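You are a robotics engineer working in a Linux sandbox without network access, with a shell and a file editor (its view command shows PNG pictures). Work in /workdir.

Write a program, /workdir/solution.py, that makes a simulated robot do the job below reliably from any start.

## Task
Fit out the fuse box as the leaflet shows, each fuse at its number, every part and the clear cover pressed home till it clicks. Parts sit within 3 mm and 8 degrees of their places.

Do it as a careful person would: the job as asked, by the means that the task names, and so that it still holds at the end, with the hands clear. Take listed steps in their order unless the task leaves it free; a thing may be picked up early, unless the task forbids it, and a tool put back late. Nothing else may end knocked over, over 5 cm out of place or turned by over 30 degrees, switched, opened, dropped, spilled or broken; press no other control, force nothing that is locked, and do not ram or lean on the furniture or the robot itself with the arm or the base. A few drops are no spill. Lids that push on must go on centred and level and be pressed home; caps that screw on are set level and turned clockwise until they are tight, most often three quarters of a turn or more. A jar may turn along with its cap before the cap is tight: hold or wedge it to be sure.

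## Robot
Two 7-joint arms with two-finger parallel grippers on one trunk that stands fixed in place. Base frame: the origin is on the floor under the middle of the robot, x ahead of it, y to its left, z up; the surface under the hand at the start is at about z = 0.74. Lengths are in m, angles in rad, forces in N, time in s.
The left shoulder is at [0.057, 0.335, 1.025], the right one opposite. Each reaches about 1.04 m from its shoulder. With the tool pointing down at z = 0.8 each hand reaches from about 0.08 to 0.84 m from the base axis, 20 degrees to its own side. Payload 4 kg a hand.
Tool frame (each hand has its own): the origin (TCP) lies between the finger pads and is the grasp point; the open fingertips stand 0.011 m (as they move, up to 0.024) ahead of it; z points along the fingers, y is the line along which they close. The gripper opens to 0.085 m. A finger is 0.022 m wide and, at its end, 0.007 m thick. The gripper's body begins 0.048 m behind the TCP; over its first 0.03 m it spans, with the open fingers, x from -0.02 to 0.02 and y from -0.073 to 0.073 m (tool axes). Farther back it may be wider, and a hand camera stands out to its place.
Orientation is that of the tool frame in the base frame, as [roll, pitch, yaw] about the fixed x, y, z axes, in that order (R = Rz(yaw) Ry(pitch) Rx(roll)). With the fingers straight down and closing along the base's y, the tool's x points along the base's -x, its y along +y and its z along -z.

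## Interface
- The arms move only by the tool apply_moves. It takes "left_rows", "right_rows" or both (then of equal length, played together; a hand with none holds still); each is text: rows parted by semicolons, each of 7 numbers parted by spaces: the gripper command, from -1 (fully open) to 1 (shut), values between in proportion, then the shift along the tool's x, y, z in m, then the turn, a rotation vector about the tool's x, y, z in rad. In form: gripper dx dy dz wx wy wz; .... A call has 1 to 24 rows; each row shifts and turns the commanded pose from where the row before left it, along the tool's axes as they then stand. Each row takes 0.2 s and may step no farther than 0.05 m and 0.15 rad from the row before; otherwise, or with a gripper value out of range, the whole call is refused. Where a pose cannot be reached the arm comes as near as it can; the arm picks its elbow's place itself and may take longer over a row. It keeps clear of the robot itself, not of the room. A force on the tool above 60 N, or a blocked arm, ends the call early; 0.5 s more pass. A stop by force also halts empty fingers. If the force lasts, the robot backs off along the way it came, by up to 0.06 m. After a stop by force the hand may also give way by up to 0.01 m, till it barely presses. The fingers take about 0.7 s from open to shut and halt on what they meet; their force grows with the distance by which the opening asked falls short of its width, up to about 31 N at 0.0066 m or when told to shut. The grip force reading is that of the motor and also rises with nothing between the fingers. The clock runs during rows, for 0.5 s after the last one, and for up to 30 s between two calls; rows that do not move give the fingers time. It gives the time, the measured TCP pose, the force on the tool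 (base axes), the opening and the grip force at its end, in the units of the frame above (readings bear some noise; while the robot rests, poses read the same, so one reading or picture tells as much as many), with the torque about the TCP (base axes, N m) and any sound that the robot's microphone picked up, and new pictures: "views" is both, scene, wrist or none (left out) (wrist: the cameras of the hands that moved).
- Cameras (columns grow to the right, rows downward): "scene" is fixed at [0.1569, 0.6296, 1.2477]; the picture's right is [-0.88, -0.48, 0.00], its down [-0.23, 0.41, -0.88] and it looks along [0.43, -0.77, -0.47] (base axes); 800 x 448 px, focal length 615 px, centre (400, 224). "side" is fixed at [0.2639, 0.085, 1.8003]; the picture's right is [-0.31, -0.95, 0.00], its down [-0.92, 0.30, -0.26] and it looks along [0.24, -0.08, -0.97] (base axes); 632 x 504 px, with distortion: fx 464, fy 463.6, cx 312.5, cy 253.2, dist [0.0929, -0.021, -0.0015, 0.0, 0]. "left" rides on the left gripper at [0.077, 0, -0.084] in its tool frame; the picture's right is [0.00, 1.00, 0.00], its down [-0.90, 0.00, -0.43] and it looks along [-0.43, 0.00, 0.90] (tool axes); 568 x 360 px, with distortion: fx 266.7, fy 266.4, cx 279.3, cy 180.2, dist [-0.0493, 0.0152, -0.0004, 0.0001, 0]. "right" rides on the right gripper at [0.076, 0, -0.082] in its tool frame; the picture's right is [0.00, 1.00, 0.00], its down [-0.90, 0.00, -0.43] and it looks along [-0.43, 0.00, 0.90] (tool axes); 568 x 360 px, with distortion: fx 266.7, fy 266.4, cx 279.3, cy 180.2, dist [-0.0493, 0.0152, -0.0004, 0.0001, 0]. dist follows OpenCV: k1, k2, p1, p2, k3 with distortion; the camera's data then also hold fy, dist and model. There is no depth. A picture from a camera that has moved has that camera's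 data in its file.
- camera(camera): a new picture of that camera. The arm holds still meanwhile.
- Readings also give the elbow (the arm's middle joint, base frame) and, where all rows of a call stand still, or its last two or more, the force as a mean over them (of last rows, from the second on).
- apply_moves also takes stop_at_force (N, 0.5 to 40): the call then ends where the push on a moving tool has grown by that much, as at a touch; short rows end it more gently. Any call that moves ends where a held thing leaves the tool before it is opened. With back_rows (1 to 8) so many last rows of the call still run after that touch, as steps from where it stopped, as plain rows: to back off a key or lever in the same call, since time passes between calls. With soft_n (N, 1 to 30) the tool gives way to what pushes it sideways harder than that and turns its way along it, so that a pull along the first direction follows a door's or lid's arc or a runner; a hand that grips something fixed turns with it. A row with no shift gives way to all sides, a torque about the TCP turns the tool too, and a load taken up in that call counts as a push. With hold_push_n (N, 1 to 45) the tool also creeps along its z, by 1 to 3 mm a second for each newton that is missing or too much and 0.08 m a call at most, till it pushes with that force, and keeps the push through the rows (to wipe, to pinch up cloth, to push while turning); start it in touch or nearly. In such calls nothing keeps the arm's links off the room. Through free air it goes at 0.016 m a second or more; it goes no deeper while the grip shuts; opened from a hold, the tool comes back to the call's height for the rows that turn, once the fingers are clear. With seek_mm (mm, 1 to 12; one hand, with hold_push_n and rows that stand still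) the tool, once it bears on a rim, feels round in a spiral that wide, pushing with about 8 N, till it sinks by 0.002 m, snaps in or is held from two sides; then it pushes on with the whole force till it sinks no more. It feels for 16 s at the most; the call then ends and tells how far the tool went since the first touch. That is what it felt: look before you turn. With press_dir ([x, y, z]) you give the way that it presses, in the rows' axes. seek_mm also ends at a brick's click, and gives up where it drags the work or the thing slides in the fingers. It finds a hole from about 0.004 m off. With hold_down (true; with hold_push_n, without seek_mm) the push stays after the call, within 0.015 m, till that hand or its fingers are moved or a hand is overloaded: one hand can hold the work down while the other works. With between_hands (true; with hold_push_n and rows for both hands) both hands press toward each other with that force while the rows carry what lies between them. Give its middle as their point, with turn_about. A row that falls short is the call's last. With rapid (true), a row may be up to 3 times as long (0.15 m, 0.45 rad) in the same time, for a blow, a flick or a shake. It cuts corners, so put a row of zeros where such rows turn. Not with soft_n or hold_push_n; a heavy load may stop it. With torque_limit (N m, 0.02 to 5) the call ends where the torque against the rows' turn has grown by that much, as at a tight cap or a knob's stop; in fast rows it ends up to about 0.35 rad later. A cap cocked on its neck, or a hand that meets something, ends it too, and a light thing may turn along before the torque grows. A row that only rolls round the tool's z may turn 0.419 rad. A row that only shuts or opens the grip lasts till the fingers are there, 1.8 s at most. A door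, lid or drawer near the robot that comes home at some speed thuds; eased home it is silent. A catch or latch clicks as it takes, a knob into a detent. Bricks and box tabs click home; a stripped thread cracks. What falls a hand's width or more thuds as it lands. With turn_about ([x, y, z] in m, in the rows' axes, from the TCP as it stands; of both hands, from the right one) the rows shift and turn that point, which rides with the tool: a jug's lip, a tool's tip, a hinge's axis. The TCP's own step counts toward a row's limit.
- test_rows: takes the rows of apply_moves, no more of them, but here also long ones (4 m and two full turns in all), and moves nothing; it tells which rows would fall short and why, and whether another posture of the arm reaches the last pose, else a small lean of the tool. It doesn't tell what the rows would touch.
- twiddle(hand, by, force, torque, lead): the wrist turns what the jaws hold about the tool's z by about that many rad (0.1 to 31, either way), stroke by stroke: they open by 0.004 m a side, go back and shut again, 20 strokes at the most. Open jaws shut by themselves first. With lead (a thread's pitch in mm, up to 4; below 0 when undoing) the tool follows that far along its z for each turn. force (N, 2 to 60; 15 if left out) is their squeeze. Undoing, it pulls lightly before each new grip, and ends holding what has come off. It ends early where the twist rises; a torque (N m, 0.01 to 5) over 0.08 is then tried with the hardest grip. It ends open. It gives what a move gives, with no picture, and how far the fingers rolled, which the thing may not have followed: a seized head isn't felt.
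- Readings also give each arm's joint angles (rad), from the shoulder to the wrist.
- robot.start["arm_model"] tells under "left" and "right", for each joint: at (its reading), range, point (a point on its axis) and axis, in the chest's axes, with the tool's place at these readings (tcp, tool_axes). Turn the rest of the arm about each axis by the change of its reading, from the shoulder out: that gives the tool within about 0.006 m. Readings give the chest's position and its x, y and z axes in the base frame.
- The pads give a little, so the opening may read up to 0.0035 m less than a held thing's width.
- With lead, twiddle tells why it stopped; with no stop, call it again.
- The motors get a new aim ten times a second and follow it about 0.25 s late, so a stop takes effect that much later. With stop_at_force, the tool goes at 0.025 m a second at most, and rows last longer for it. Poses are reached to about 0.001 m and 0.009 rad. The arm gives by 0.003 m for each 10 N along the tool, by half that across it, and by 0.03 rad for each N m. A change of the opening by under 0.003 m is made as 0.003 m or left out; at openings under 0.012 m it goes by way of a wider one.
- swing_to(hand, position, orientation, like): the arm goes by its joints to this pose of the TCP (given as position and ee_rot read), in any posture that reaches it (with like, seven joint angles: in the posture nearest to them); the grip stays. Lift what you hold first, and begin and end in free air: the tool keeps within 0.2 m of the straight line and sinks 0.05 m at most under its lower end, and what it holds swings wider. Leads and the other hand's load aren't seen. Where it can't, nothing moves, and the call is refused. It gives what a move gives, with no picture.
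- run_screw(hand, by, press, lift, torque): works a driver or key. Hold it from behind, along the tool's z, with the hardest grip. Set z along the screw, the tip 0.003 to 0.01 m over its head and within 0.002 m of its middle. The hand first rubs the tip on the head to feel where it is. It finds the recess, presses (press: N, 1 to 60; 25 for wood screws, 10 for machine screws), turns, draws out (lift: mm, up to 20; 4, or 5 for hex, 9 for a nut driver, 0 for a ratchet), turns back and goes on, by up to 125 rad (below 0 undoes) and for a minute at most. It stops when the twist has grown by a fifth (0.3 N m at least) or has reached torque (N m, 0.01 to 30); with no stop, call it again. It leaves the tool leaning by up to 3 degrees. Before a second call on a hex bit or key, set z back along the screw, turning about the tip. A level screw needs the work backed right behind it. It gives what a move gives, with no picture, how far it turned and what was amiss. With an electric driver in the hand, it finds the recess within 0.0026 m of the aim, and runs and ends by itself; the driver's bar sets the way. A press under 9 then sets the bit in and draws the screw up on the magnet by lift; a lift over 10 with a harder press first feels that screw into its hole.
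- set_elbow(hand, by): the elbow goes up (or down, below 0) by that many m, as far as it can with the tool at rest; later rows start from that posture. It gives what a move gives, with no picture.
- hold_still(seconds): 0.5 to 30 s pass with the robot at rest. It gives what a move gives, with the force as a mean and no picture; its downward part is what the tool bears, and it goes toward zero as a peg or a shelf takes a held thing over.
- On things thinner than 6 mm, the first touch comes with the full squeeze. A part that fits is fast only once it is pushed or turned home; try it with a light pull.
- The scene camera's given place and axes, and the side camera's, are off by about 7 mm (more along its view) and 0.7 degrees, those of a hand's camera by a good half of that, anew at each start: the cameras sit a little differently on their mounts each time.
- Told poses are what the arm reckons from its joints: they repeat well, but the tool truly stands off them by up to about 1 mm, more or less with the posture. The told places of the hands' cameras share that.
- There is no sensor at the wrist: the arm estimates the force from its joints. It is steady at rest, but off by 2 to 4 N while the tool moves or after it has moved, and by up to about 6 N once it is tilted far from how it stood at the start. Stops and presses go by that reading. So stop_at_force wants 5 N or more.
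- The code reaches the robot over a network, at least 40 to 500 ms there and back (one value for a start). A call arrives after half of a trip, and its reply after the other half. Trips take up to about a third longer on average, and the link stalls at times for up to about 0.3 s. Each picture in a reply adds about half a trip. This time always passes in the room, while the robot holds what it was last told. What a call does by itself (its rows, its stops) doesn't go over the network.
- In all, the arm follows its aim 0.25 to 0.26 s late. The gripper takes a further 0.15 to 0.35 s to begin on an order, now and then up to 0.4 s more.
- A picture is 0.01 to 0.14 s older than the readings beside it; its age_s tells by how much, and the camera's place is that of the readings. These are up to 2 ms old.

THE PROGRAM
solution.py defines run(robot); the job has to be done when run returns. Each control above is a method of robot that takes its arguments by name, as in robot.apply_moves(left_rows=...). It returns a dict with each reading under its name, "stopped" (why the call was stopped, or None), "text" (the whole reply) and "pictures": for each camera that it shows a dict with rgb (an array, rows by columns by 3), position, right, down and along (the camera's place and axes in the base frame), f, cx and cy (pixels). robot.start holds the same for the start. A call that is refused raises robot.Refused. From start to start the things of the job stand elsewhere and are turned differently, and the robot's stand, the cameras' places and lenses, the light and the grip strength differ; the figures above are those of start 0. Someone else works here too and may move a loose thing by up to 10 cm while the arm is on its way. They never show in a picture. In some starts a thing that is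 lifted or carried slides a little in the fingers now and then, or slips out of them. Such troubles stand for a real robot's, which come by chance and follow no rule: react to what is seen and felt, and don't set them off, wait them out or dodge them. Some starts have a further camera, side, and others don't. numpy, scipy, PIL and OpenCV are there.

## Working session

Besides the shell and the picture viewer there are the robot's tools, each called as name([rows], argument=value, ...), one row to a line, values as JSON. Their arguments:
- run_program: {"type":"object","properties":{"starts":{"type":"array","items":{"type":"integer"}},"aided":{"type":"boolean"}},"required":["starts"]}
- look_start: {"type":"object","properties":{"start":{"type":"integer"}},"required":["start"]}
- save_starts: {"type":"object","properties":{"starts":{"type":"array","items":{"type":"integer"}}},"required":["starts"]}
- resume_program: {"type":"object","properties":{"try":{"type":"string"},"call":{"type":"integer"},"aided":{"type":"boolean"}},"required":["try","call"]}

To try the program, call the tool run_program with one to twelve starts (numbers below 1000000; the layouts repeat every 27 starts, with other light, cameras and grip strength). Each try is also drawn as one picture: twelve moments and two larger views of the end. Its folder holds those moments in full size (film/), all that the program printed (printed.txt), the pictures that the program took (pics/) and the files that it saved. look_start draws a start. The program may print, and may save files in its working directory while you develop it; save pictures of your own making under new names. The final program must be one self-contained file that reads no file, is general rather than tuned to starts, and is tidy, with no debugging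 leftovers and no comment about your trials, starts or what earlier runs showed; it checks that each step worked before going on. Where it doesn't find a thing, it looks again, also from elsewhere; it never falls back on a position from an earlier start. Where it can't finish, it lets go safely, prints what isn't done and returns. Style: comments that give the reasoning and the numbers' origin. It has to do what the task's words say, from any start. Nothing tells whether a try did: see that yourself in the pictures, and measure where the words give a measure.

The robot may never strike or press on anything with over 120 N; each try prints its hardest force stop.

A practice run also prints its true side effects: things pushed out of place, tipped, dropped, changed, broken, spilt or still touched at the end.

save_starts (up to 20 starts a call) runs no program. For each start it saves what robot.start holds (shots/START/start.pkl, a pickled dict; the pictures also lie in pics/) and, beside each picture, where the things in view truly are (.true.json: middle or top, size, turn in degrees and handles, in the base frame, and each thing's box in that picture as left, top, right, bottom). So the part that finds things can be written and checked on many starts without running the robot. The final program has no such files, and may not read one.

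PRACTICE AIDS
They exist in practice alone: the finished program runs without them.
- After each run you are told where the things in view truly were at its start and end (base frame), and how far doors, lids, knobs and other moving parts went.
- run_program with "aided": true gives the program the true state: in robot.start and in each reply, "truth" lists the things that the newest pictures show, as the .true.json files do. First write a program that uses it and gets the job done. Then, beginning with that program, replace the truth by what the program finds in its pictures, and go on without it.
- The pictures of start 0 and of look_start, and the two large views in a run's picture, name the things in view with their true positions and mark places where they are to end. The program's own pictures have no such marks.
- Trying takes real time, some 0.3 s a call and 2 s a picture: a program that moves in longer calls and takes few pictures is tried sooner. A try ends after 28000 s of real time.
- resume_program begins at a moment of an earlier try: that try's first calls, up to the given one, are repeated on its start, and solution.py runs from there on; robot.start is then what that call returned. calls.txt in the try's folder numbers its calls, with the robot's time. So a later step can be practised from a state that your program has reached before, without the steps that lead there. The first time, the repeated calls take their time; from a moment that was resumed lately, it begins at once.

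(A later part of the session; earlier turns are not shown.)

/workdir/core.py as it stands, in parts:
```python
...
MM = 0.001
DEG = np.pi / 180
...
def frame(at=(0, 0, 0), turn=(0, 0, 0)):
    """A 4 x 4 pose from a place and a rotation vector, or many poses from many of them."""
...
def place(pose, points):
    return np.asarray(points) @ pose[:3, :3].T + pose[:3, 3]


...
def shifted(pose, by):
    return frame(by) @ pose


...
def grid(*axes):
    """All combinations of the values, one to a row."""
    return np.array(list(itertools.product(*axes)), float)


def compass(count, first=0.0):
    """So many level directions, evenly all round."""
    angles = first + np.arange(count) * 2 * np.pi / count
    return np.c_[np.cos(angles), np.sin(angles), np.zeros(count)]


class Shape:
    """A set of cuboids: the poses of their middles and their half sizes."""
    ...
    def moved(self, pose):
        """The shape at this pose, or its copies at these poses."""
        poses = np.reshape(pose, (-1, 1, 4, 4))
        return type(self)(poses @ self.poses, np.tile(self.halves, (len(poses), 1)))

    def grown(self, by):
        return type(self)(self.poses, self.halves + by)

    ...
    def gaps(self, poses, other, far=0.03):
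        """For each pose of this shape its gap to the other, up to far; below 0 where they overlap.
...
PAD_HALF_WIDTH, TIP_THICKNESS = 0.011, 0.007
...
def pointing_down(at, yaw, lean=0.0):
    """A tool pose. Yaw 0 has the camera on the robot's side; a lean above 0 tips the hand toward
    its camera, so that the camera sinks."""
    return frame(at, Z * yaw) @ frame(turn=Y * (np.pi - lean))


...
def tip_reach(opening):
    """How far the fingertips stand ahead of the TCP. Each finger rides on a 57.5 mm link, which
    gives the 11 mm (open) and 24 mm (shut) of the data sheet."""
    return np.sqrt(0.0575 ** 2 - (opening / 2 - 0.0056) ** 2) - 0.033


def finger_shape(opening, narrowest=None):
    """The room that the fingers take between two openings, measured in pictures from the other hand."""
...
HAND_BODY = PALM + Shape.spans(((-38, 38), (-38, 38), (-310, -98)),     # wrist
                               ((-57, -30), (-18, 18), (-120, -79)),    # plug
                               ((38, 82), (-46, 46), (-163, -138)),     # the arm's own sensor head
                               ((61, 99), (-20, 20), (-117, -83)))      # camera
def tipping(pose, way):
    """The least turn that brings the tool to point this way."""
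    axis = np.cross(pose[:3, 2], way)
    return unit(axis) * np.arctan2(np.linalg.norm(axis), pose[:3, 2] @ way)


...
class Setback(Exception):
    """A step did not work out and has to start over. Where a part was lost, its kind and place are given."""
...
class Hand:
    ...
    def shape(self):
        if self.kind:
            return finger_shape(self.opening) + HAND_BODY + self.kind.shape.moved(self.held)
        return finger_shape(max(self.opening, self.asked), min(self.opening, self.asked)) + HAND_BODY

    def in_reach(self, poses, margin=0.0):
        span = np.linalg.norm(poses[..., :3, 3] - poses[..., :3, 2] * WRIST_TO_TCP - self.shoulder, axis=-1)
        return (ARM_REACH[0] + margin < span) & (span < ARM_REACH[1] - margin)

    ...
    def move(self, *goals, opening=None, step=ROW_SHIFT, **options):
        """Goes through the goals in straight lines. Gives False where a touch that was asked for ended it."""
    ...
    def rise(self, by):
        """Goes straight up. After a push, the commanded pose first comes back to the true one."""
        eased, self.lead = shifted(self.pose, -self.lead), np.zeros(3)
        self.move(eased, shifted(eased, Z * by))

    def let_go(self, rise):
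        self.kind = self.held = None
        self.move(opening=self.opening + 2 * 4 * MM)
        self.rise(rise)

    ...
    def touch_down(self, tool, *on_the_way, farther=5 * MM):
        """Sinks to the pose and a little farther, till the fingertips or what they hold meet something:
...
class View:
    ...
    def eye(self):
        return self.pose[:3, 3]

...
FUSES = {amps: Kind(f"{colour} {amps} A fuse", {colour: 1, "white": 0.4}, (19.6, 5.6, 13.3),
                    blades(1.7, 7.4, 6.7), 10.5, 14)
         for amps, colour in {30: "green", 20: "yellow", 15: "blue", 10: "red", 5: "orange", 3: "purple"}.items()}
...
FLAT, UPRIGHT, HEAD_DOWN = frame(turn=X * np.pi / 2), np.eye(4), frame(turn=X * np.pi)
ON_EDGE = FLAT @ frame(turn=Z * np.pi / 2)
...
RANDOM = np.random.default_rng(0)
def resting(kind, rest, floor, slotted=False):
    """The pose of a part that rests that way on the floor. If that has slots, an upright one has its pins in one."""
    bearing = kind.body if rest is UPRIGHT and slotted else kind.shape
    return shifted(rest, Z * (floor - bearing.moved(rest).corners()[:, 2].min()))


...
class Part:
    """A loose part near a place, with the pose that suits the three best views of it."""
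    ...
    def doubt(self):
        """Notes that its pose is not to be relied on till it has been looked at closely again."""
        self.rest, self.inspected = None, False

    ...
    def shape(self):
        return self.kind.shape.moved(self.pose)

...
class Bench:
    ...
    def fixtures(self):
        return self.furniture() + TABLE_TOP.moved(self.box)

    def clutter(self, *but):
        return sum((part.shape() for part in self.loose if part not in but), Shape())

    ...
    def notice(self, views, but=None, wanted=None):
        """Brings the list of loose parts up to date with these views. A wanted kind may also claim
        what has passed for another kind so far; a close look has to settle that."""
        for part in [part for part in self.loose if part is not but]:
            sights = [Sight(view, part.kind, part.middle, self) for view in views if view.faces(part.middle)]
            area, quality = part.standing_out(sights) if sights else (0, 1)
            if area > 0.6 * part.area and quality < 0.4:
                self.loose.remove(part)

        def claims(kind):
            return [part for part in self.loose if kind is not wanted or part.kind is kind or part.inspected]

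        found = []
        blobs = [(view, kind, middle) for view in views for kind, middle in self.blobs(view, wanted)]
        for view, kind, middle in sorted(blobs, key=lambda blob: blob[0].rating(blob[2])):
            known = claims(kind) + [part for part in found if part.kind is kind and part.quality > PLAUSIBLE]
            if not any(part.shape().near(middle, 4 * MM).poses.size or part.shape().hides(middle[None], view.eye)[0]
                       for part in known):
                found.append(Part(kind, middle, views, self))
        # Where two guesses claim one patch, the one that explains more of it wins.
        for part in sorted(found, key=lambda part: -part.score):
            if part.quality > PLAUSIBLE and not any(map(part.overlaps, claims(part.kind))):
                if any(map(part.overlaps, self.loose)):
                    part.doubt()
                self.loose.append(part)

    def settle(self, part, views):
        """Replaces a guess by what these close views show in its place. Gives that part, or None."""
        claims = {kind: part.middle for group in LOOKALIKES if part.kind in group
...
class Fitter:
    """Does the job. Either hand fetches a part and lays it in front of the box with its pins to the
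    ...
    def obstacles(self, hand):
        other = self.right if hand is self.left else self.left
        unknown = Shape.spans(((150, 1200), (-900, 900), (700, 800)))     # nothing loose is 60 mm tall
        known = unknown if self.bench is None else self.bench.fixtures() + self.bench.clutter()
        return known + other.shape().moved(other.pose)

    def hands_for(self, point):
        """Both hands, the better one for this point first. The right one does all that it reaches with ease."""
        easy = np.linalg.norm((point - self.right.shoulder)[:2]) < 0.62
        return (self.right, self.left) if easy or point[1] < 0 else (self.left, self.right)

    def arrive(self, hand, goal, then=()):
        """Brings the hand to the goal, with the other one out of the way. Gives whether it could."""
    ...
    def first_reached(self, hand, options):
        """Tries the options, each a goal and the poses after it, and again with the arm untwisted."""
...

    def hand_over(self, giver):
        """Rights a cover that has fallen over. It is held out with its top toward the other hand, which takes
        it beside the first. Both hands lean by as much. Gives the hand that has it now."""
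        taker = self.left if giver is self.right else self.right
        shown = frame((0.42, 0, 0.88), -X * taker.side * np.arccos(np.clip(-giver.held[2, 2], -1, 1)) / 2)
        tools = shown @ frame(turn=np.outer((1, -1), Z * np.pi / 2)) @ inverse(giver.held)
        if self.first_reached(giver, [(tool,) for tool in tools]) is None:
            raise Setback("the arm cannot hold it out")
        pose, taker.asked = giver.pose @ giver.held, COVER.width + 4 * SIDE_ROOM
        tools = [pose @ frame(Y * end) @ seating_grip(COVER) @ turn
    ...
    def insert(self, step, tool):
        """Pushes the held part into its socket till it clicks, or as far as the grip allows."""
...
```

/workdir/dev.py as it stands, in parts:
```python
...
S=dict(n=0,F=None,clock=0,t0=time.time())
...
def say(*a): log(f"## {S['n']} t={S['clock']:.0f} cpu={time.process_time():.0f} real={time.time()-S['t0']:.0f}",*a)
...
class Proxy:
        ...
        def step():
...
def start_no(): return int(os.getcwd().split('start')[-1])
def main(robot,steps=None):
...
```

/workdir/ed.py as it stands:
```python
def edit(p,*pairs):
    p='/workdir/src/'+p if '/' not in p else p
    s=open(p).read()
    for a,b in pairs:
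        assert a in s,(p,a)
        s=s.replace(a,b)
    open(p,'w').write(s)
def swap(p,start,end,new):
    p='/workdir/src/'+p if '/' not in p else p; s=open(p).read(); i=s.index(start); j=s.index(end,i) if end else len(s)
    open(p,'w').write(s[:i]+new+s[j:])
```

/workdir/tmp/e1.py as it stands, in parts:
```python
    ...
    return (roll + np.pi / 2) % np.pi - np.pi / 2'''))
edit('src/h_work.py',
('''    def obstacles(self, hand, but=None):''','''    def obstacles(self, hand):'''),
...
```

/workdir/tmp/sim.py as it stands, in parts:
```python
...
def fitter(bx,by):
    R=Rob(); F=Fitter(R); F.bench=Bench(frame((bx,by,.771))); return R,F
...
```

View /workdir/tmp/a.png

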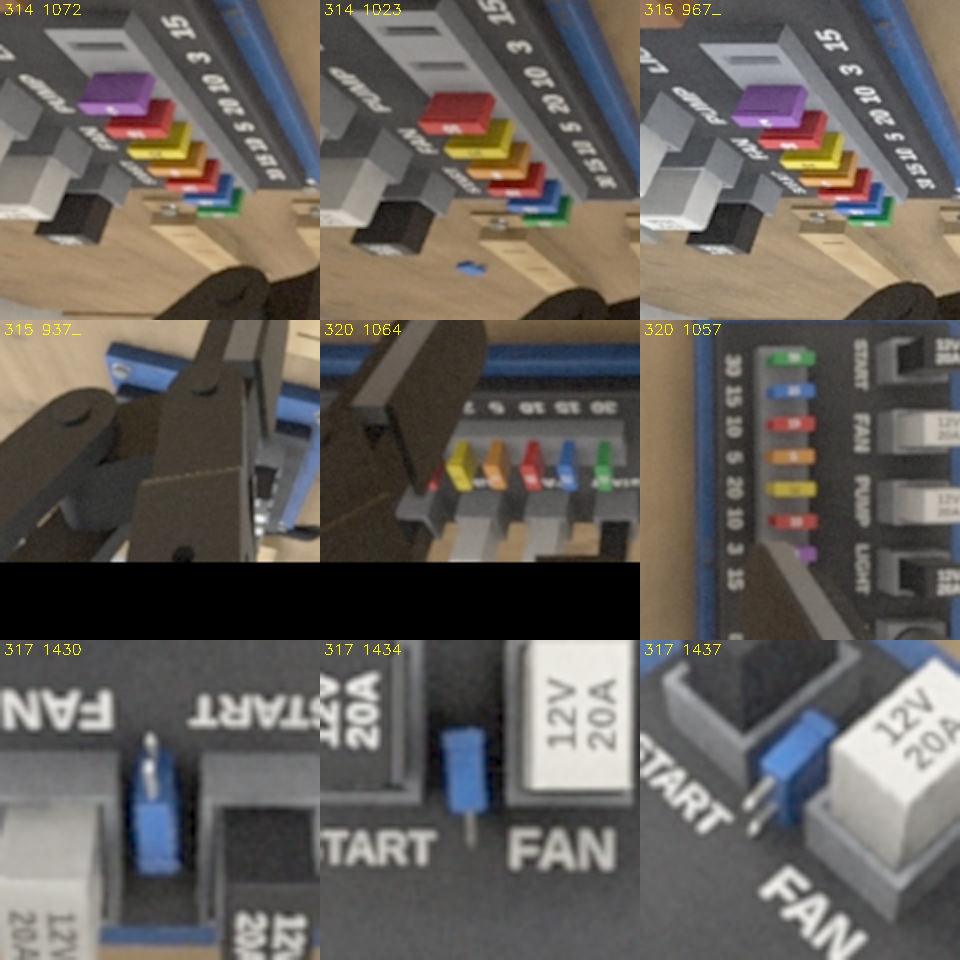

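```bash
cd /workdir && cat >> src/g_grips.py <<'E'


def raking_strokes(part, hand, obstacles):
    """(opening, tool pose, stroke) of the best ways to shove the part out of a gap with the edge of one open finger.
    The box's and the racks' gaps run along x and y, and 27 mm take a fuse from amid the relays into the open."""
    near, corners, strokes = obstacles.near(part.middle, 0.3), part.shape().corners() - part.middle, []
    asides, depths = grid(np.arange(-4, 5, 1) * MM, np.arange(3, 14, 2) * MM).T
    for way in compass(4):
        stroke = 27 * MM * way
        passage = frame(np.outer((0.3, 0.6, 1), stroke) + Z * MM) @ part.pose
        if part.kind.body.grown(-2 * MM).gaps(passage, near).min() < 0:
            continue
        freedom = Shape(np.eye(4), [MM] * 3).gaps(shifted(passage[-1], Z * 0.01), near)[0]
        behind = part.middle + way * ((corners @ way).min() - PAD_HALF_WIDTH - 3 * MM)
        tips = behind + np.outer(asides, np.cross(Z, way)) + np.outer(corners[:, 2].max() - depths, Z)
        for turn, lean, side, opening in grid((0, np.pi), (0, 12 * DEG), (-1, 1), (0.03, 0.045, 0.065)):
            tool = frame(turn=-Y * lean) @ pointing_down((0, 0, 0), np.arctan2(way[1], way[0]) + turn)
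            tools = frame(tips) @ tool @ frame((0, -side * (opening + TIP_THICKNESS) / 2, -tip_reach(opening)))
            rooms = np.min([(finger_shape(opening) + HAND_BODY).gaps(shifted(tools, by), near, 2.5 * MM)
                            for by in (Z * 0.015, 0 * stroke, stroke / 2, stroke)], 0)
            # Room for the finger counts most. The lower it pushes, the less the part topples instead of sliding.
            merits = 4 * rooms + depths - np.abs(asides) + freedom / 2 - 0.01 * lean
            merits[(rooms < MM) | ~hand.in_reach(tools, 3 * MM) | ~hand.in_reach(shifted(tools, stroke))] = -np.inf
            if np.isfinite(merits.max()):
                strokes.append((merits.max() + RANDOM.uniform(0, 3 * MM), opening, tools[merits.argmax()], stroke))
    return [stroke[1:] for stroke in sorted(strokes, key=lambda stroke: -stroke[0])[:6]]
E
python - <<'E'
from ed import edit
edit('src/h_work.py',("""            part.doubt()
            raise Setback("no hand can get at it")
""","""            part.doubt()
            if self.setbacks and part.crowded:      # at first it may only have been seen amiss
                self.rake(part)
            raise Setback("no hand can get at it")
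"""),
("""    def hand_over(self, giver):
""","""    def rake(self, part):
        \"\"\"Shoves a part that is too hemmed in for any grip toward the open. It has to be found anew after that.\"\"\"
        for hand in self.hands_for(part.middle):
            for opening, tool, stroke in raking_strokes(part, hand, self.bench.clutter(part) + self.bench.fixtures()):
                hand.asked, over = opening, shifted(tool, Z * 0.045)
                if self.arrive(hand, over, [tool, shifted(tool, stroke)]):
                    hand.move(over, opening=opening)
                    if hand.touch_down(tool, farther=0):
                        hand.move(shifted(tool, stroke), step=2 * MM, stop_at_force=10)
                        self.bench.loose.remove(part)
                        self.last_seen[part.kind] = part.middle + stroke
                    hand.move(shifted(hand.pose, -stroke / 10))
                    hand.rise(0.045)
                    return

    def hand_over(self, giver):
"""))
E
./build.sh; awk 'length>120' core.py
cat > tmp/r1.py <<'E'
import sys; sys.path.insert(0,'/workdir/tmp')
from sim import *
for bx,by in((.597,.032),(.597,-.068),(.547,-.118)):
  R,F=fitter(bx,by)
  for s in F.bench.steps[:8]: s.done=True
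  for name,rest,yaw,at in(('edge',ON_EDGE,90,(59,38)),('edge',ON_EDGE,-90,(72,2)),('up',UPRIGHT,0,(68,-34)),('down',HEAD_DOWN,0,(70,2)),('up',UPRIGHT,0,(68,-73))):
    p=Part.__new__(Part); p.kind=FUSES[15]; p.pose=frame((bx+at[0]*MM,by+at[1]*MM,0),Z*yaw*DEG)@resting(p.kind,rest,.763); p.rest=None; p.crowded=True
    out=[]
    for h in F.hands:
        t=time.time(); S=raking_strokes(p,h,F.bench.fixtures())
        if S:
            o,T,st=S[0]; out.append(f"{h.name} n{len(S)} o{o*1e3:.0f} {np.round(st*1e3)} tip{(finger_shape(o).moved(T).corners()[:,2].min()-.771)*1e3:.0f} {time.time()-t:.1f}s")
    print(bx,by,name,at,out)
E
python tmp/r1.py
cat > tmp/exp_gap.py <<'E'
import sys; sys.path.insert(0,'/workdir')
import dev
from core import *
_ins=Fitter.insert
left=[3]
def ins(self,step,tool):
    h=self.right
    if step.kind is FUSES[30] and left[0] and dev.S['clock']<dev.S['cap']-130:
        left[0]-=1; rng=dev.S.setdefault('rng',np.random.default_rng(dev.start_no()))
        at=place(self.bench.box,np.array([rng.uniform(58,78),38+rng.uniform(-2,2),rng.uniform(32,36)])*MM)
        for share in(0,.2,.4):
            T=frame(at,tipping(tool,-Z)*share)@shifted(tool,-step.home[:3,3])
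            if h.in_reach(T,5*MM): break
        else: T=frame(at,-Y*20*DEG)@shifted(tool,-step.home[:3,3])
        if self.first_reached(h,[(shifted(T,Z*.02),T)]) is not None:
            h.move(T); h.let_go(.04); dev.say('DROP gap')
            raise Setback('dropped on purpose',(step.kind,at))
    _ins(self,step,tool)
Fitter.insert=ins
def run(robot):
    dev.S['cap']=760
    dev.main(robot,[0,1,7])
E
cp tmp/exp_gap.py solution.py
```

```text
0.597 0.032 edge (59, 38) ['left n6 o30 [-27.   0.   0.] tip3 0.4s', 'right n6 o30 [-27.   0.   0.] tip2 0.4s']
0.597 0.032 edge (72, 2) ['left n6 o65 [27.  0.  0.] tip3 0.4s', 'right n4 o65 [27.  0.  0.] tip2 0.4s']
0.597 0.032 up (68, -34) ['left n4 o65 [27.  0.  0.] tip3 0.4s', 'right n4 o65 [27.  0.  0.] tip3 0.4s']
0.597 0.032 down (70, 2) ['left n6 o65 [27.  0.  0.] tip3 0.4s', 'right n4 o65 [27.  0.  0.] tip3 0.4s']
0.597 0.032 up (68, -73) []
0.597 -0.068 edge (59, 38) ['left n6 o65 [-27.   0.   0.] tip3 0.4s', 'right n6 o65 [-27.   0.   0.] tip3 0.4s']
0.597 -0.068 edge (72, 2) ['left n6 o65 [27.  0.  0.] tip3 0.4s', 'right n6 o65 [27.  0.  0.] tip3 0.4s']
0.597 -0.068 up (68, -34) ['left n4 o65 [-27.   0.   0.] tip3 0.4s', 'right n6 o65 [-27.   0.   0.] tip3 0.4s']
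0.597 -0.068 down (70, 2) ['left n6 o65 [27.  0.  0.] tip3 0.4s', 'right n6 o65 [27.  0.  0.] tip3 0.4s']
0.597 -0.068 up (68, -73) []
0.547 -0.118 edge (59, 38) ['left n6 o65 [-27.   0.   0.] tip3 0.4s', 'right n6 o30 [-27.   0.   0.] tip3 0.4s']
0.547 -0.118 edge (72, 2) ['left n6 o65 [27.  0.  0.] tip3 0.4s', 'right n6 o65 [27.  0.  0.] tip3 0.4s']
0.547 -0.118 up (68, -34) ['left n4 o65 [-27.   0.   0.] tip3 0.4s', 'right n6 o65 [-27.   0.   0.] tip3 0.5s']
0.547 -0.118 down (70, 2) ['left n6 o65 [27.  0.  0.] tip3 0.4s', 'right n6 o65 [27.  0.  0.] tip3 0.4s']
0.547 -0.118 up (68, -73) ['right n6 o45 [-27.   0.   0.] tip5 0.5s']
```

run_program(starts=[1640,1615,1616,1617,1619,1620,1621,1624], aided=true)

```text
start 1640: the program ran to its end; ended at 684 s after 449 calls; force stops 0; side effects: none; picture: runs/052_start1640/film.png
truly, at the start (base frame, m): green thirty amp fuse middle [0.678, 0.3, 0.757], turned -90.0 degrees; blue fifteen amp fuse middle [0.467, 0.28, 0.743], turned 64.0 degrees; red ten amp fuse middle [0.749, 0.166, 0.743], turned 23.0 degrees; orange five amp fuse middle [0.524, 0.298, 0.743], turned -75.0 degrees; yellow twenty amp fuse middle [0.441, 0.175, 0.743], turned -55.0 degrees; red ten amp fuse middle [0.415, 0.305, 0.743], turned 10.0 degrees; purple three amp fuse middle [0.631, 0.344, 0.743], turned 171.0 degrees; blue fifteen amp fuse middle [0.592, 0.451, 0.743], turned 113.0 degrees; black relay middle [0.753, -0.109, 0.747], turned 109.0 degrees; white relay middle [0.742, -0.385, 0.747], turned 114.0 degrees; white relay middle [0.602, -0.209, 0.747], turned -48.0 degrees; black relay middle [0.455, -0.454, 0.747], turned 162.0 degrees; round flasher middle [0.705, -0.22, 0.757], turned -32.0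 degrees; brown diode middle [0.432, -0.099, 0.745], turned -113.0 degrees; blue igniter middle [0.474, -0.248, 0.752], turned -83.0 degrees; clear fuse cover middle [0.767, 0.291, 0.753], turned 94.0 degrees
truly, at the end (base frame, m): green thirty amp fuse middle [0.598, 0.088, 0.775], turned 90.0 degrees; blue fifteen amp fuse middle [0.467, 0.28, 0.743], turned 64.0 degrees; red ten amp fuse middle [0.749, 0.166, 0.743], turned 23.0 degrees; orange five amp fuse middle [0.524, 0.298, 0.743], turned -75.0 degrees; yellow twenty amp fuse middle [0.441, 0.175, 0.743], turned -55.0 degrees; red ten amp fuse middle [0.415, 0.305, 0.743], turned 10.0 degrees; purple three amp fuse middle [0.631, 0.344, 0.743], turned 171.0 degrees; blue fifteen amp fuse middle [0.592, 0.451, 0.743], turned 113.0 degrees; black relay middle [0.753, -0.109, 0.747], turned 109.0 degrees; white relay middle [0.665, 0.052, 0.782], turned -90.0 degrees; white relay middle [0.602, -0.209, 0.747], turned -48.0 degrees; black relay middle [0.665, 0.088, 0.781], turned -90.0 degrees; round flasher middle [0.705, -0.22, 0.757], turned -32.0 degrees; brown diode middle [0.432, -0.099, 0.745], turned -113.0 degrees; blue igniter middle [0.474, -0.248, 0.752], turned -83.0 degrees; clear fuse cover middle [0.767, 0.291, 0.753], turned 94.0 degrees

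start 1615: the program ran to its end; ended at 723 s after 483 calls; force stops 0; side effects: none; picture: runs/052_start1615/film.png
truly, at the start (base frame, m): green thirty amp fuse middle [0.573, 0.276, 0.743], turned -84.0 degrees; blue fifteen amp fuse middle [0.465, 0.212, 0.743], turned 33.0 degrees; red ten amp fuse middle [0.592, 0.133, 0.743], turned 47.0 degrees; orange five amp fuse middle [0.41, 0.281, 0.743], turned 166.0 degrees; yellow twenty amp fuse middle [0.507, 0.14, 0.746], turned 175.0 degrees; red ten amp fuse middle [0.528, 0.25, 0.757], turned -90.0 degrees; purple three amp fuse middle [0.721, 0.235, 0.743], turned -39.0 degrees; blue fifteen amp fuse middle [0.543, 0.344, 0.743], turned -31.0 degrees; black relay middle [0.84, -0.248, 0.747], turned 75.0 degrees; white relay middle [0.699, -0.293, 0.747], turned -10.0 degrees; white relay middle [0.745, -0.339, 0.747], turned -87.0 degrees; black relay middle [0.455, -0.215, 0.747], turned 175.0 degrees; round flasher middle [0.534, -0.542, 0.754], turned 89.0 degrees; brown diode middle [0.519, -0.565, 0.745], turned -82.0 degrees; blue igniter middle [0.418, -0.468, 0.752], turned -133.0 degrees; clear fuse cover middle [0.716, 0.131, 0.753], turned -92.0 degrees
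truly, at the end (base frame, m): green thirty amp fuse middle [0.547, 0.038, 0.775], turned 90.0 degrees; blue fifteen amp fuse middle [0.465, 0.212, 0.743], turned 33.0 degrees; red ten amp fuse middle [0.592, 0.133, 0.743], turned 47.0 degrees; orange five amp fuse middle [0.41, 0.281, 0.743], turned 166.0 degrees; yellow twenty amp fuse middle [0.507, 0.14, 0.746], turned 175.0 degrees; red ten amp fuse middle [0.528, 0.25, 0.757], turned -90.0 degrees; purple three amp fuse middle [0.721, 0.235, 0.743], turned -39.0 degrees; blue fifteen amp fuse middle [0.543, 0.344, 0.743], turned -31.0 degrees; black relay middle [0.84, -0.248, 0.747], turned 75.0 degrees; white relay middle [0.615, 0.002, 0.782], turned -90.0 degrees; white relay middle [0.745, -0.339, 0.747], turned -87.0 degrees; black relay middle [0.615, 0.038, 0.781], turned 90.0 degrees; round flasher middle [0.534, -0.542, 0.754], turned 89.0 degrees; brown diode middle [0.519, -0.565, 0.745], turned -82.0 degrees; blue igniter middle [0.418, -0.468, 0.752], turned -133.0 degrees; clear fuse cover middle [0.716, 0.131, 0.753], turned -92.0 degrees

start 1616: the program ran to its end; ended at 761 s after 493 calls; force stops 0; side effects: none; picture: runs/052_start1616/film.png
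truly, at the start (base frame, m): green thirty amp fuse middle [0.705, 0.207, 0.743], turned 85.0 degrees; blue fifteen amp fuse middle [0.404, 0.095, 0.743], turned -130.0 degrees; red ten amp fuse middle [0.719, 0.056, 0.743], turned -54.0 degrees; orange five amp fuse middle [0.616, 0.406, 0.743], turned -144.0 degrees; yellow twenty amp fuse middle [0.543, 0.187, 0.759], turned -26.0 degrees; red ten amp fuse middle [0.485, 0.242, 0.743], turned 14.0 degrees; purple three amp fuse middle [0.744, 0.175, 0.743], turned 97.0 degrees; blue fifteen amp fuse middle [0.606, 0.356, 0.743], turned -108.0 degrees; black relay middle [0.446, -0.123, 0.747], turned -66.0 degrees; white relay middle [0.763, -0.393, 0.747], turned 94.0 degrees; white relay middle [0.732, -0.192, 0.747], turned 83.0 degrees; black relay middle [0.372, -0.24, 0.747], turned -87.0 degrees; round flasher middle [0.58, -0.507, 0.754], turned -157.0 degrees; brown diode middle [0.668, -0.218, 0.752], turned 64.0 degrees; blue igniter middle [0.712, -0.299, 0.752], turned 75.0 degrees; clear fuse cover middle [0.693, 0.12, 0.753], turned -172.0 degrees
truly, at the end (base frame, m): green thirty amp fuse middle [0.77, 0.012, 0.743], turned -89.0 degrees; blue fifteen amp fuse middle [0.404, 0.095, 0.743], turned -130.0 degrees; red ten amp fuse middle [0.719, 0.056, 0.743], turned -54.0 degrees; orange five amp fuse middle [0.616, 0.406, 0.743], turned -144.0 degrees; yellow twenty amp fuse middle [0.543, 0.187, 0.759], turned -26.0 degrees; red ten amp fuse middle [0.485, 0.242, 0.743], turned 14.0 degrees; purple three amp fuse middle [0.744, 0.175, 0.743], turned 97.0 degrees; blue fifteen amp fuse middle [0.606, 0.356, 0.743], turned -108.0 degrees; black relay middle [0.446, -0.123, 0.747], turned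 -66.0 degrees; white relay middle [0.615, 0.002, 0.782], turned -90.0 degrees; white relay middle [0.732, -0.192, 0.747], turned 83.0 degrees; black relay middle [0.615, 0.038, 0.781], turned -90.0 degrees; round flasher middle [0.58, -0.507, 0.754], turned -157.0 degrees; brown diode middle [0.668, -0.218, 0.752], turned 64.0 degrees; blue igniter middle [0.712, -0.299, 0.752], turned 75.0 degrees; clear fuse cover middle [0.693, 0.12, 0.753], turned -172.0 degrees
^^^^^^^^^^^^^^^^^^^^^^^^^^^^^^^^^^^^^^
  File "/workdir/core.py", line 338, in order
    self.read(getattr(self.robot, control)(**arguments))
              ~~~~~~~~~~~~~~~~~~~~~~~~~~~~^^^^^^^^^^^^^
  File "/workdir/dev.py", line 29, in call
    if S['clock']>S.get('cap',2600): raise RuntimeError('time cap')
                                     ^^^^^^^^^^^^^^^^^^^^^^^^^^^^^^
RuntimeError: time cap

start 1617: the program ran to its end; ended at 761 s after 469 calls; force stops 0; side effects: none; picture: runs/052_start1617/film.png
truly, at the start (base frame, m): green thirty amp fuse middle [0.678, 0.3, 0.757], turned -90.0 degrees; blue fifteen amp fuse middle [0.444, 0.209, 0.743], turned -124.0 degrees; red ten amp fuse middle [0.651, 0.17, 0.743], turned -153.0 degrees; orange five amp fuse middle [0.474, 0.394, 0.743], turned -23.0 degrees; yellow twenty amp fuse middle [0.438, 0.108, 0.743], turned 163.0 degrees; red ten amp fuse middle [0.617, 0.206, 0.743], turned 52.0 degrees; purple three amp fuse middle [0.529, 0.145, 0.743], turned -21.0 degrees; blue fifteen amp fuse middle [0.678, 0.34, 0.757], turned -90.0 degrees; black relay middle [0.779, -0.057, 0.747], turned -66.0 degrees; white relay middle [0.507, -0.132, 0.747], turned -4.0 degrees; white relay middle [0.791, -0.321, 0.747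], turned -150.0 degrees; black relay middle [0.453, -0.34, 0.747], turned 151.0 degrees; round flasher middle [0.629, -0.258, 0.754], turned -17.0 degrees; brown diode middle [0.769, -0.129, 0.745], turned 132.0 degrees; blue igniter middle [0.488, -0.195, 0.752], turned 127.0 degrees; clear fuse cover middle [0.788, 0.119, 0.753], turned -89.0 degrees
truly, at the end (base frame, m): green thirty amp fuse middle [0.597, 0.088, 0.775], turned -90.0 degrees; blue fifteen amp fuse middle [0.444, 0.209, 0.743], turned -124.0 degrees; red ten amp fuse middle [0.651, 0.17, 0.743], turned -153.0 degrees; orange five amp fuse middle [0.474, 0.394, 0.743], turned -23.0 degrees; yellow twenty amp fuse middle [0.438, 0.108, 0.743], turned 163.0 degrees; red ten amp fuse middle [0.617, 0.206, 0.743], turned 52.0 degrees; purple three amp fuse middle [0.529, 0.145, 0.743], turned -21.0 degrees; black relay middle [0.779, -0.057, 0.747], turned -66.0 degrees; white relay middle [0.665, 0.052, 0.781], turned -90.0 degrees; white relay middle [0.791, -0.321, 0.747], turned -150.0 degrees; black relay middle [0.665, 0.088, 0.781], turned -90.0 degrees; round flasher middle [0.629, -0.258, 0.754], turned -17.0 degrees; brown diode middle [0.769, -0.129, 0.745], turned 132.0 degrees; blue igniter middle [0.488, -0.195, 0.752], turned 127.0 degrees; clear fuse cover middle [0.788, 0.119, 0.753], turned -89.0 degrees; leaflet middle [0.93, -0.01, 0.873], turned -91.0 degrees
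^^^^^^^^^^^^^^^^^^^^^^^^^^^^^^^^^^^^^^
  File "/workdir/core.py", line 338, in order
    self.read(getattr(self.robot, control)(**arguments))
              ~~~~~~~~~~~~~~~~~~~~~~~~~~~~^^^^^^^^^^^^^
  File "/workdir/dev.py", line 29, in call
    if S['clock']>S.get('cap',2600): raise RuntimeError('time cap')
                                     ^^^^^^^^^^^^^^^^^^^^^^^^^^^^^^
RuntimeError: time cap

start 1619: the program ran to its end; ended at 761 s after 464 calls; force stops 0; side effects: none; picture: runs/052_start1619/film.png
truly, at the start (base frame, m): green thirty amp fuse middle [0.628, 0.4, 0.757], turned -90.0 degrees; blue fifteen amp fuse middle [0.583, 0.288, 0.743], turned 82.0 degrees; red ten amp fuse middle [0.685, 0.331, 0.743], turned 4.0 degrees; orange five amp fuse middle [0.333, 0.336, 0.743], turned 178.0 degrees; yellow twenty amp fuse middle [0.396, 0.245, 0.743], turned 5.0 degrees; red ten amp fuse middle [0.461, 0.425, 0.743], turned 104.0 degrees; purple three amp fuse middle [0.669, 0.399, 0.743], turned 171.0 degrees; blue fifteen amp fuse middle [0.605, 0.474, 0.745], turned -180.0 degrees; black relay middle [0.593, -0.332, 0.747], turned 85.0 degrees; white relay middle [0.442, 0.181, 0.747], turned 122.0 degrees; white relay middle [0.637, -0.118, 0.752], turned 87.0 degrees; black relay middle [0.446, -0.218, 0.747], turned -129.0 degrees; round flasher middle [0.655, -0.39, 0.754], turned -83.0 degrees; brown diode middle [0.683, 0.076, 0.745], turned 37.0 degrees; blue igniter middle [0.546, -0.092, 0.752], turned 106.0 degrees; clear fuse cover middle [0.809, 0.336, 0.753], turned -19.0 degrees
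truly, at the end (base frame, m): green thirty amp fuse middle [0.547, 0.188, 0.775], turned -90.0 degrees; blue fifteen amp fuse middle [0.583, 0.288, 0.743], turned 82.0 degrees; red ten amp fuse middle [0.685, 0.331, 0.743], turned 4.0 degrees; orange five amp fuse middle [0.333, 0.336, 0.743], turned 178.0 degrees; yellow twenty amp fuse middle [0.396, 0.245, 0.743], turned 5.0 degrees; red ten amp fuse middle [0.461, 0.425, 0.743], turned 104.0 degrees; purple three amp fuse middle [0.669, 0.399, 0.743], turned 171.0 degrees; blue fifteen amp fuse middle [0.605, 0.474, 0.745], turned -180.0 degrees; black relay middle [0.615, 0.188, 0.781], turned -90.0 degrees; white relay middle [0.442, 0.181, 0.747], turned 122.0 degrees; white relay middle [0.615, 0.152, 0.781], turned -90.0 degrees; black relay middle [0.446, -0.218, 0.747], turned -129.0 degrees; round flasher middle [0.655, -0.39, 0.754], turned -83.0 degrees; brown diode middle [0.683, 0.076, 0.745], turned 37.0 degrees; blue igniter middle [0.546, -0.092, 0.752], turned 106.0 degrees; clear fuse cover middle [0.809, 0.336, 0.753], turned -19.0 degrees
^^^^^^^^^^^^^^^^^^^^^^^^^^^^^^^^^^^^^^
  File "/workdir/core.py", line 338, in order
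    self.read(getattr(self.robot, control)(**arguments))
              ~~~~~~~~~~~~~~~~~~~~~~~~~~~~^^^^^^^^^^^^^
  File "/workdir/dev.py", line 29, in call
    if S['clock']>S.get('cap',2600): raise RuntimeError('time cap')
                                     ^^^^^^^^^^^^^^^^^^^^^^^^^^^^^^
RuntimeError: time cap

start 1620: the program ran to its end; ended at 652 s after 429 calls; force stops 0; side effects: none; picture: runs/052_start1620/film.png
truly, at the start (base frame, m): green thirty amp fuse middle [0.756, 0.234, 0.743], turned 56.0 degrees; blue fifteen amp fuse middle [0.583, 0.177, 0.743], turned 93.0 degrees; red ten amp fuse middle [0.741, 0.06, 0.743], turned 106.0 degrees; orange five amp fuse middle [0.42, 0.156, 0.743], turned -147.0 degrees; yellow twenty amp fuse middle [0.471, 0.11, 0.743], turned 118.0 degrees; red ten amp fuse middle [0.677, 0.249, 0.743], turned -59.0 degrees; purple three amp fuse middle [0.72, 0.149, 0.743], turned -118.0 degrees; blue fifteen amp fuse middle [0.7, 0.206, 0.743], turned 154.0 degrees; black relay middle [0.464, -0.447, 0.747], turned 179.0 degrees; white relay middle [0.721, -0.059, 0.747], turned -70.0 degrees; white relay middle [0.604, -0.62, 0.747], turned 140.0 degrees; black relay middle [0.808, -0.41, 0.747], turned 4.0 degrees; round flasher middle [0.424, -0.183, 0.754], turned -113.0 degrees; brown diode middle [0.658, -0.603, 0.745], turned -16.0 degrees; blue igniter middle [0.699, -0.345, 0.752], turned 26.0 degrees; clear fuse cover middle [0.824, 0.155, 0.753], turned 166.0 degrees
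truly, at the end (base frame, m): green thirty amp fuse middle [0.547, -0.012, 0.775], turned -90.0 degrees; blue fifteen amp fuse middle [0.583, 0.177, 0.743], turned 93.0 degrees; red ten amp fuse middle [0.741, 0.06, 0.743], turned 106.0 degrees; orange five amp fuse middle [0.42, 0.156, 0.743], turned -147.0 degrees; yellow twenty amp fuse middle [0.471, 0.11, 0.743], turned 118.0 degrees; red ten amp fuse middle [0.677, 0.249, 0.743], turned -59.0 degrees; purple three amp fuse middle [0.72, 0.149, 0.743], turned -118.0 degrees; blue fifteen amp fuse middle [0.7, 0.206, 0.743], turned 154.0 degrees; black relay middle [0.615, -0.012, 0.781], turned -90.0 degrees; white relay middle [0.721, -0.059, 0.747], turned -70.0 degrees; white relay middle [0.615, -0.048, 0.782], turned -90.0 degrees; black relay middle [0.808, -0.41, 0.747], turned 4.0 degrees; round flasher middle [0.424, -0.183, 0.754], turned -113.0 degrees; brown diode middle [0.658, -0.603, 0.745], turned -16.0 degrees; blue igniter middle [0.699, -0.345, 0.752], turned 26.0 degrees; clear fuse cover middle [0.824, 0.155, 0.753], turned 166.0 degrees

start 1621: the program ran to its end; ended at 755 s after 430 calls; force stops 0; side effects: none; picture: runs/052_start1621/film.png
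truly, at the start (base frame, m): green thirty amp fuse middle [0.694, 0.281, 0.743], turned 175.0 degrees; blue fifteen amp fuse middle [0.47, 0.099, 0.743], turned -76.0 degrees; red ten amp fuse middle [0.585, 0.132, 0.743], turned -179.0 degrees; orange five amp fuse middle [0.423, 0.266, 0.743], turned -60.0 degrees; yellow twenty amp fuse middle [0.428, 0.053, 0.743], turned -16.0 degrees; red ten amp fuse middle [0.476, 0.189, 0.743], turned 38.0 degrees; purple three amp fuse middle [0.628, 0.21, 0.757], turned -90.0 degrees; blue fifteen amp fuse middle [0.582, 0.294, 0.743], turned -8.0 degrees; black relay middle [0.447, -0.495, 0.747], turned 81.0 degrees; white relay middle [0.601, -0.526, 0.747], turned 10.0 degrees; white relay middle [0.792, -0.404, 0.747], turned -55.0 degrees; black relay middle [0.844, -0.351, 0.747], turned -62.0 degrees; round flasher middle [0.747, -0.173, 0.754], turned -132.0 degrees; brown diode middle [0.464, -0.161, 0.745], turned -118.0 degrees; blue igniter middle [0.727, -0.092, 0.752], turned 78.0 degrees; clear fuse cover middle [0.706, 0.153, 0.753], turned -48.0 degrees
truly, at the end (base frame, m): green thirty amp fuse middle [0.548, 0.038, 0.775], turned 90.0 degrees; blue fifteen amp fuse middle [0.47, 0.099, 0.743], turned -76.0 degrees; red ten amp fuse middle [0.585, 0.132, 0.743], turned -179.0 degrees; orange five amp fuse middle [0.423, 0.266, 0.743], turned -60.0 degrees; yellow twenty amp fuse middle [0.428, 0.053, 0.743], turned -16.0 degrees; red ten amp fuse middle [0.473, 0.193, 0.743], turned 48.0 degrees; purple three amp fuse middle [0.628, 0.21, 0.757], turned -90.0 degrees; blue fifteen amp fuse middle [0.582, 0.294, 0.743], turned -8.0 degrees; black relay middle [0.615, 0.038, 0.781], turned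 -90.0 degrees; white relay middle [0.615, 0.002, 0.782], turned 90.0 degrees; white relay middle [0.792, -0.404, 0.747], turned -55.0 degrees; black relay middle [0.844, -0.351, 0.747], turned -62.0 degrees; round flasher middle [0.747, -0.173, 0.754], turned -132.0 degrees; brown diode middle [0.464, -0.161, 0.745], turned -118.0 degrees; blue igniter middle [0.727, -0.092, 0.752], turned 78.0 degrees; clear fuse cover middle [0.706, 0.153, 0.753], turned -48.0 degrees

start 1624: the program ran to its end; ended at 687 s after 444 calls; force stops 0; side effects: none; picture: runs/052_start1624/film.png
truly, at the start (base frame, m): green thirty amp fuse middle [0.59, 0.302, 0.743], turned 35.0 degrees; blue fifteen amp fuse middle [0.407, 0.237, 0.743], turned 26.0 degrees; red ten amp fuse middle [0.472, 0.105, 0.743], turned 107.0 degrees; orange five amp fuse middle [0.472, 0.284, 0.743], turned -117.0 degrees; yellow twenty amp fuse middle [0.474, 0.208, 0.743], turned 18.0 degrees; red ten amp fuse middle [0.528, 0.3, 0.757], turned -90.0 degrees; purple three amp fuse middle [0.595, 0.196, 0.743], turned -88.0 degrees; blue fifteen amp fuse middle [0.697, 0.327, 0.743], turned 94.0 degrees; black relay middle [0.735, -0.143, 0.747], turned -173.0 degrees; white relay middle [0.743, -0.003, 0.747], turned -55.0 degrees; white relay middle [0.663, -0.437, 0.748], turned 0.0 degrees; black relay middle [0.699, -0.09, 0.747], turned 168.0 degrees; round flasher middle [0.774, -0.289, 0.754], turned 11.0 degrees; brown diode middle [0.343, -0.377, 0.745], turned -16.0 degrees; blue igniter middle [0.43, -0.154, 0.752], turned -8.0 degrees; clear fuse cover middle [0.737, 0.182, 0.753], turned -95.0 degrees
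truly, at the end (base frame, m): green thirty amp fuse middle [0.547, 0.088, 0.775], turned 90.0 degrees; blue fifteen amp fuse middle [0.407, 0.237, 0.743], turned 26.0 degrees; red ten amp fuse middle [0.472, 0.105, 0.743], turned 107.0 degrees; orange five amp fuse middle [0.472, 0.284, 0.743], turned -117.0 degrees; yellow twenty amp fuse middle [0.474, 0.208, 0.743], turned 18.0 degrees; red ten amp fuse middle [0.528, 0.3, 0.757], turned -90.0 degrees; purple three amp fuse middle [0.595, 0.196, 0.743], turned -88.0 degrees; blue fifteen amp fuse middle [0.697, 0.327, 0.743], turned 94.0 degrees; black relay middle [0.615, 0.088, 0.781], turned -90.0 degrees; white relay middle [0.743, -0.003, 0.747], turned -55.0 degrees; white relay middle [0.615, 0.052, 0.782], turned -90.0 degrees; black relay middle [0.699, -0.09, 0.747], turned 168.0 degrees; round flasher middle [0.774, -0.289, 0.754], turned 11.0 degrees; brown diode middle [0.343, -0.377, 0.745], turned -16.0 degrees; blue igniter middle [0.43, -0.154, 0.752], turned -8.0 degrees; clear fuse cover middle [0.737, 0.182, 0.753], turned -95.0 degrees
```

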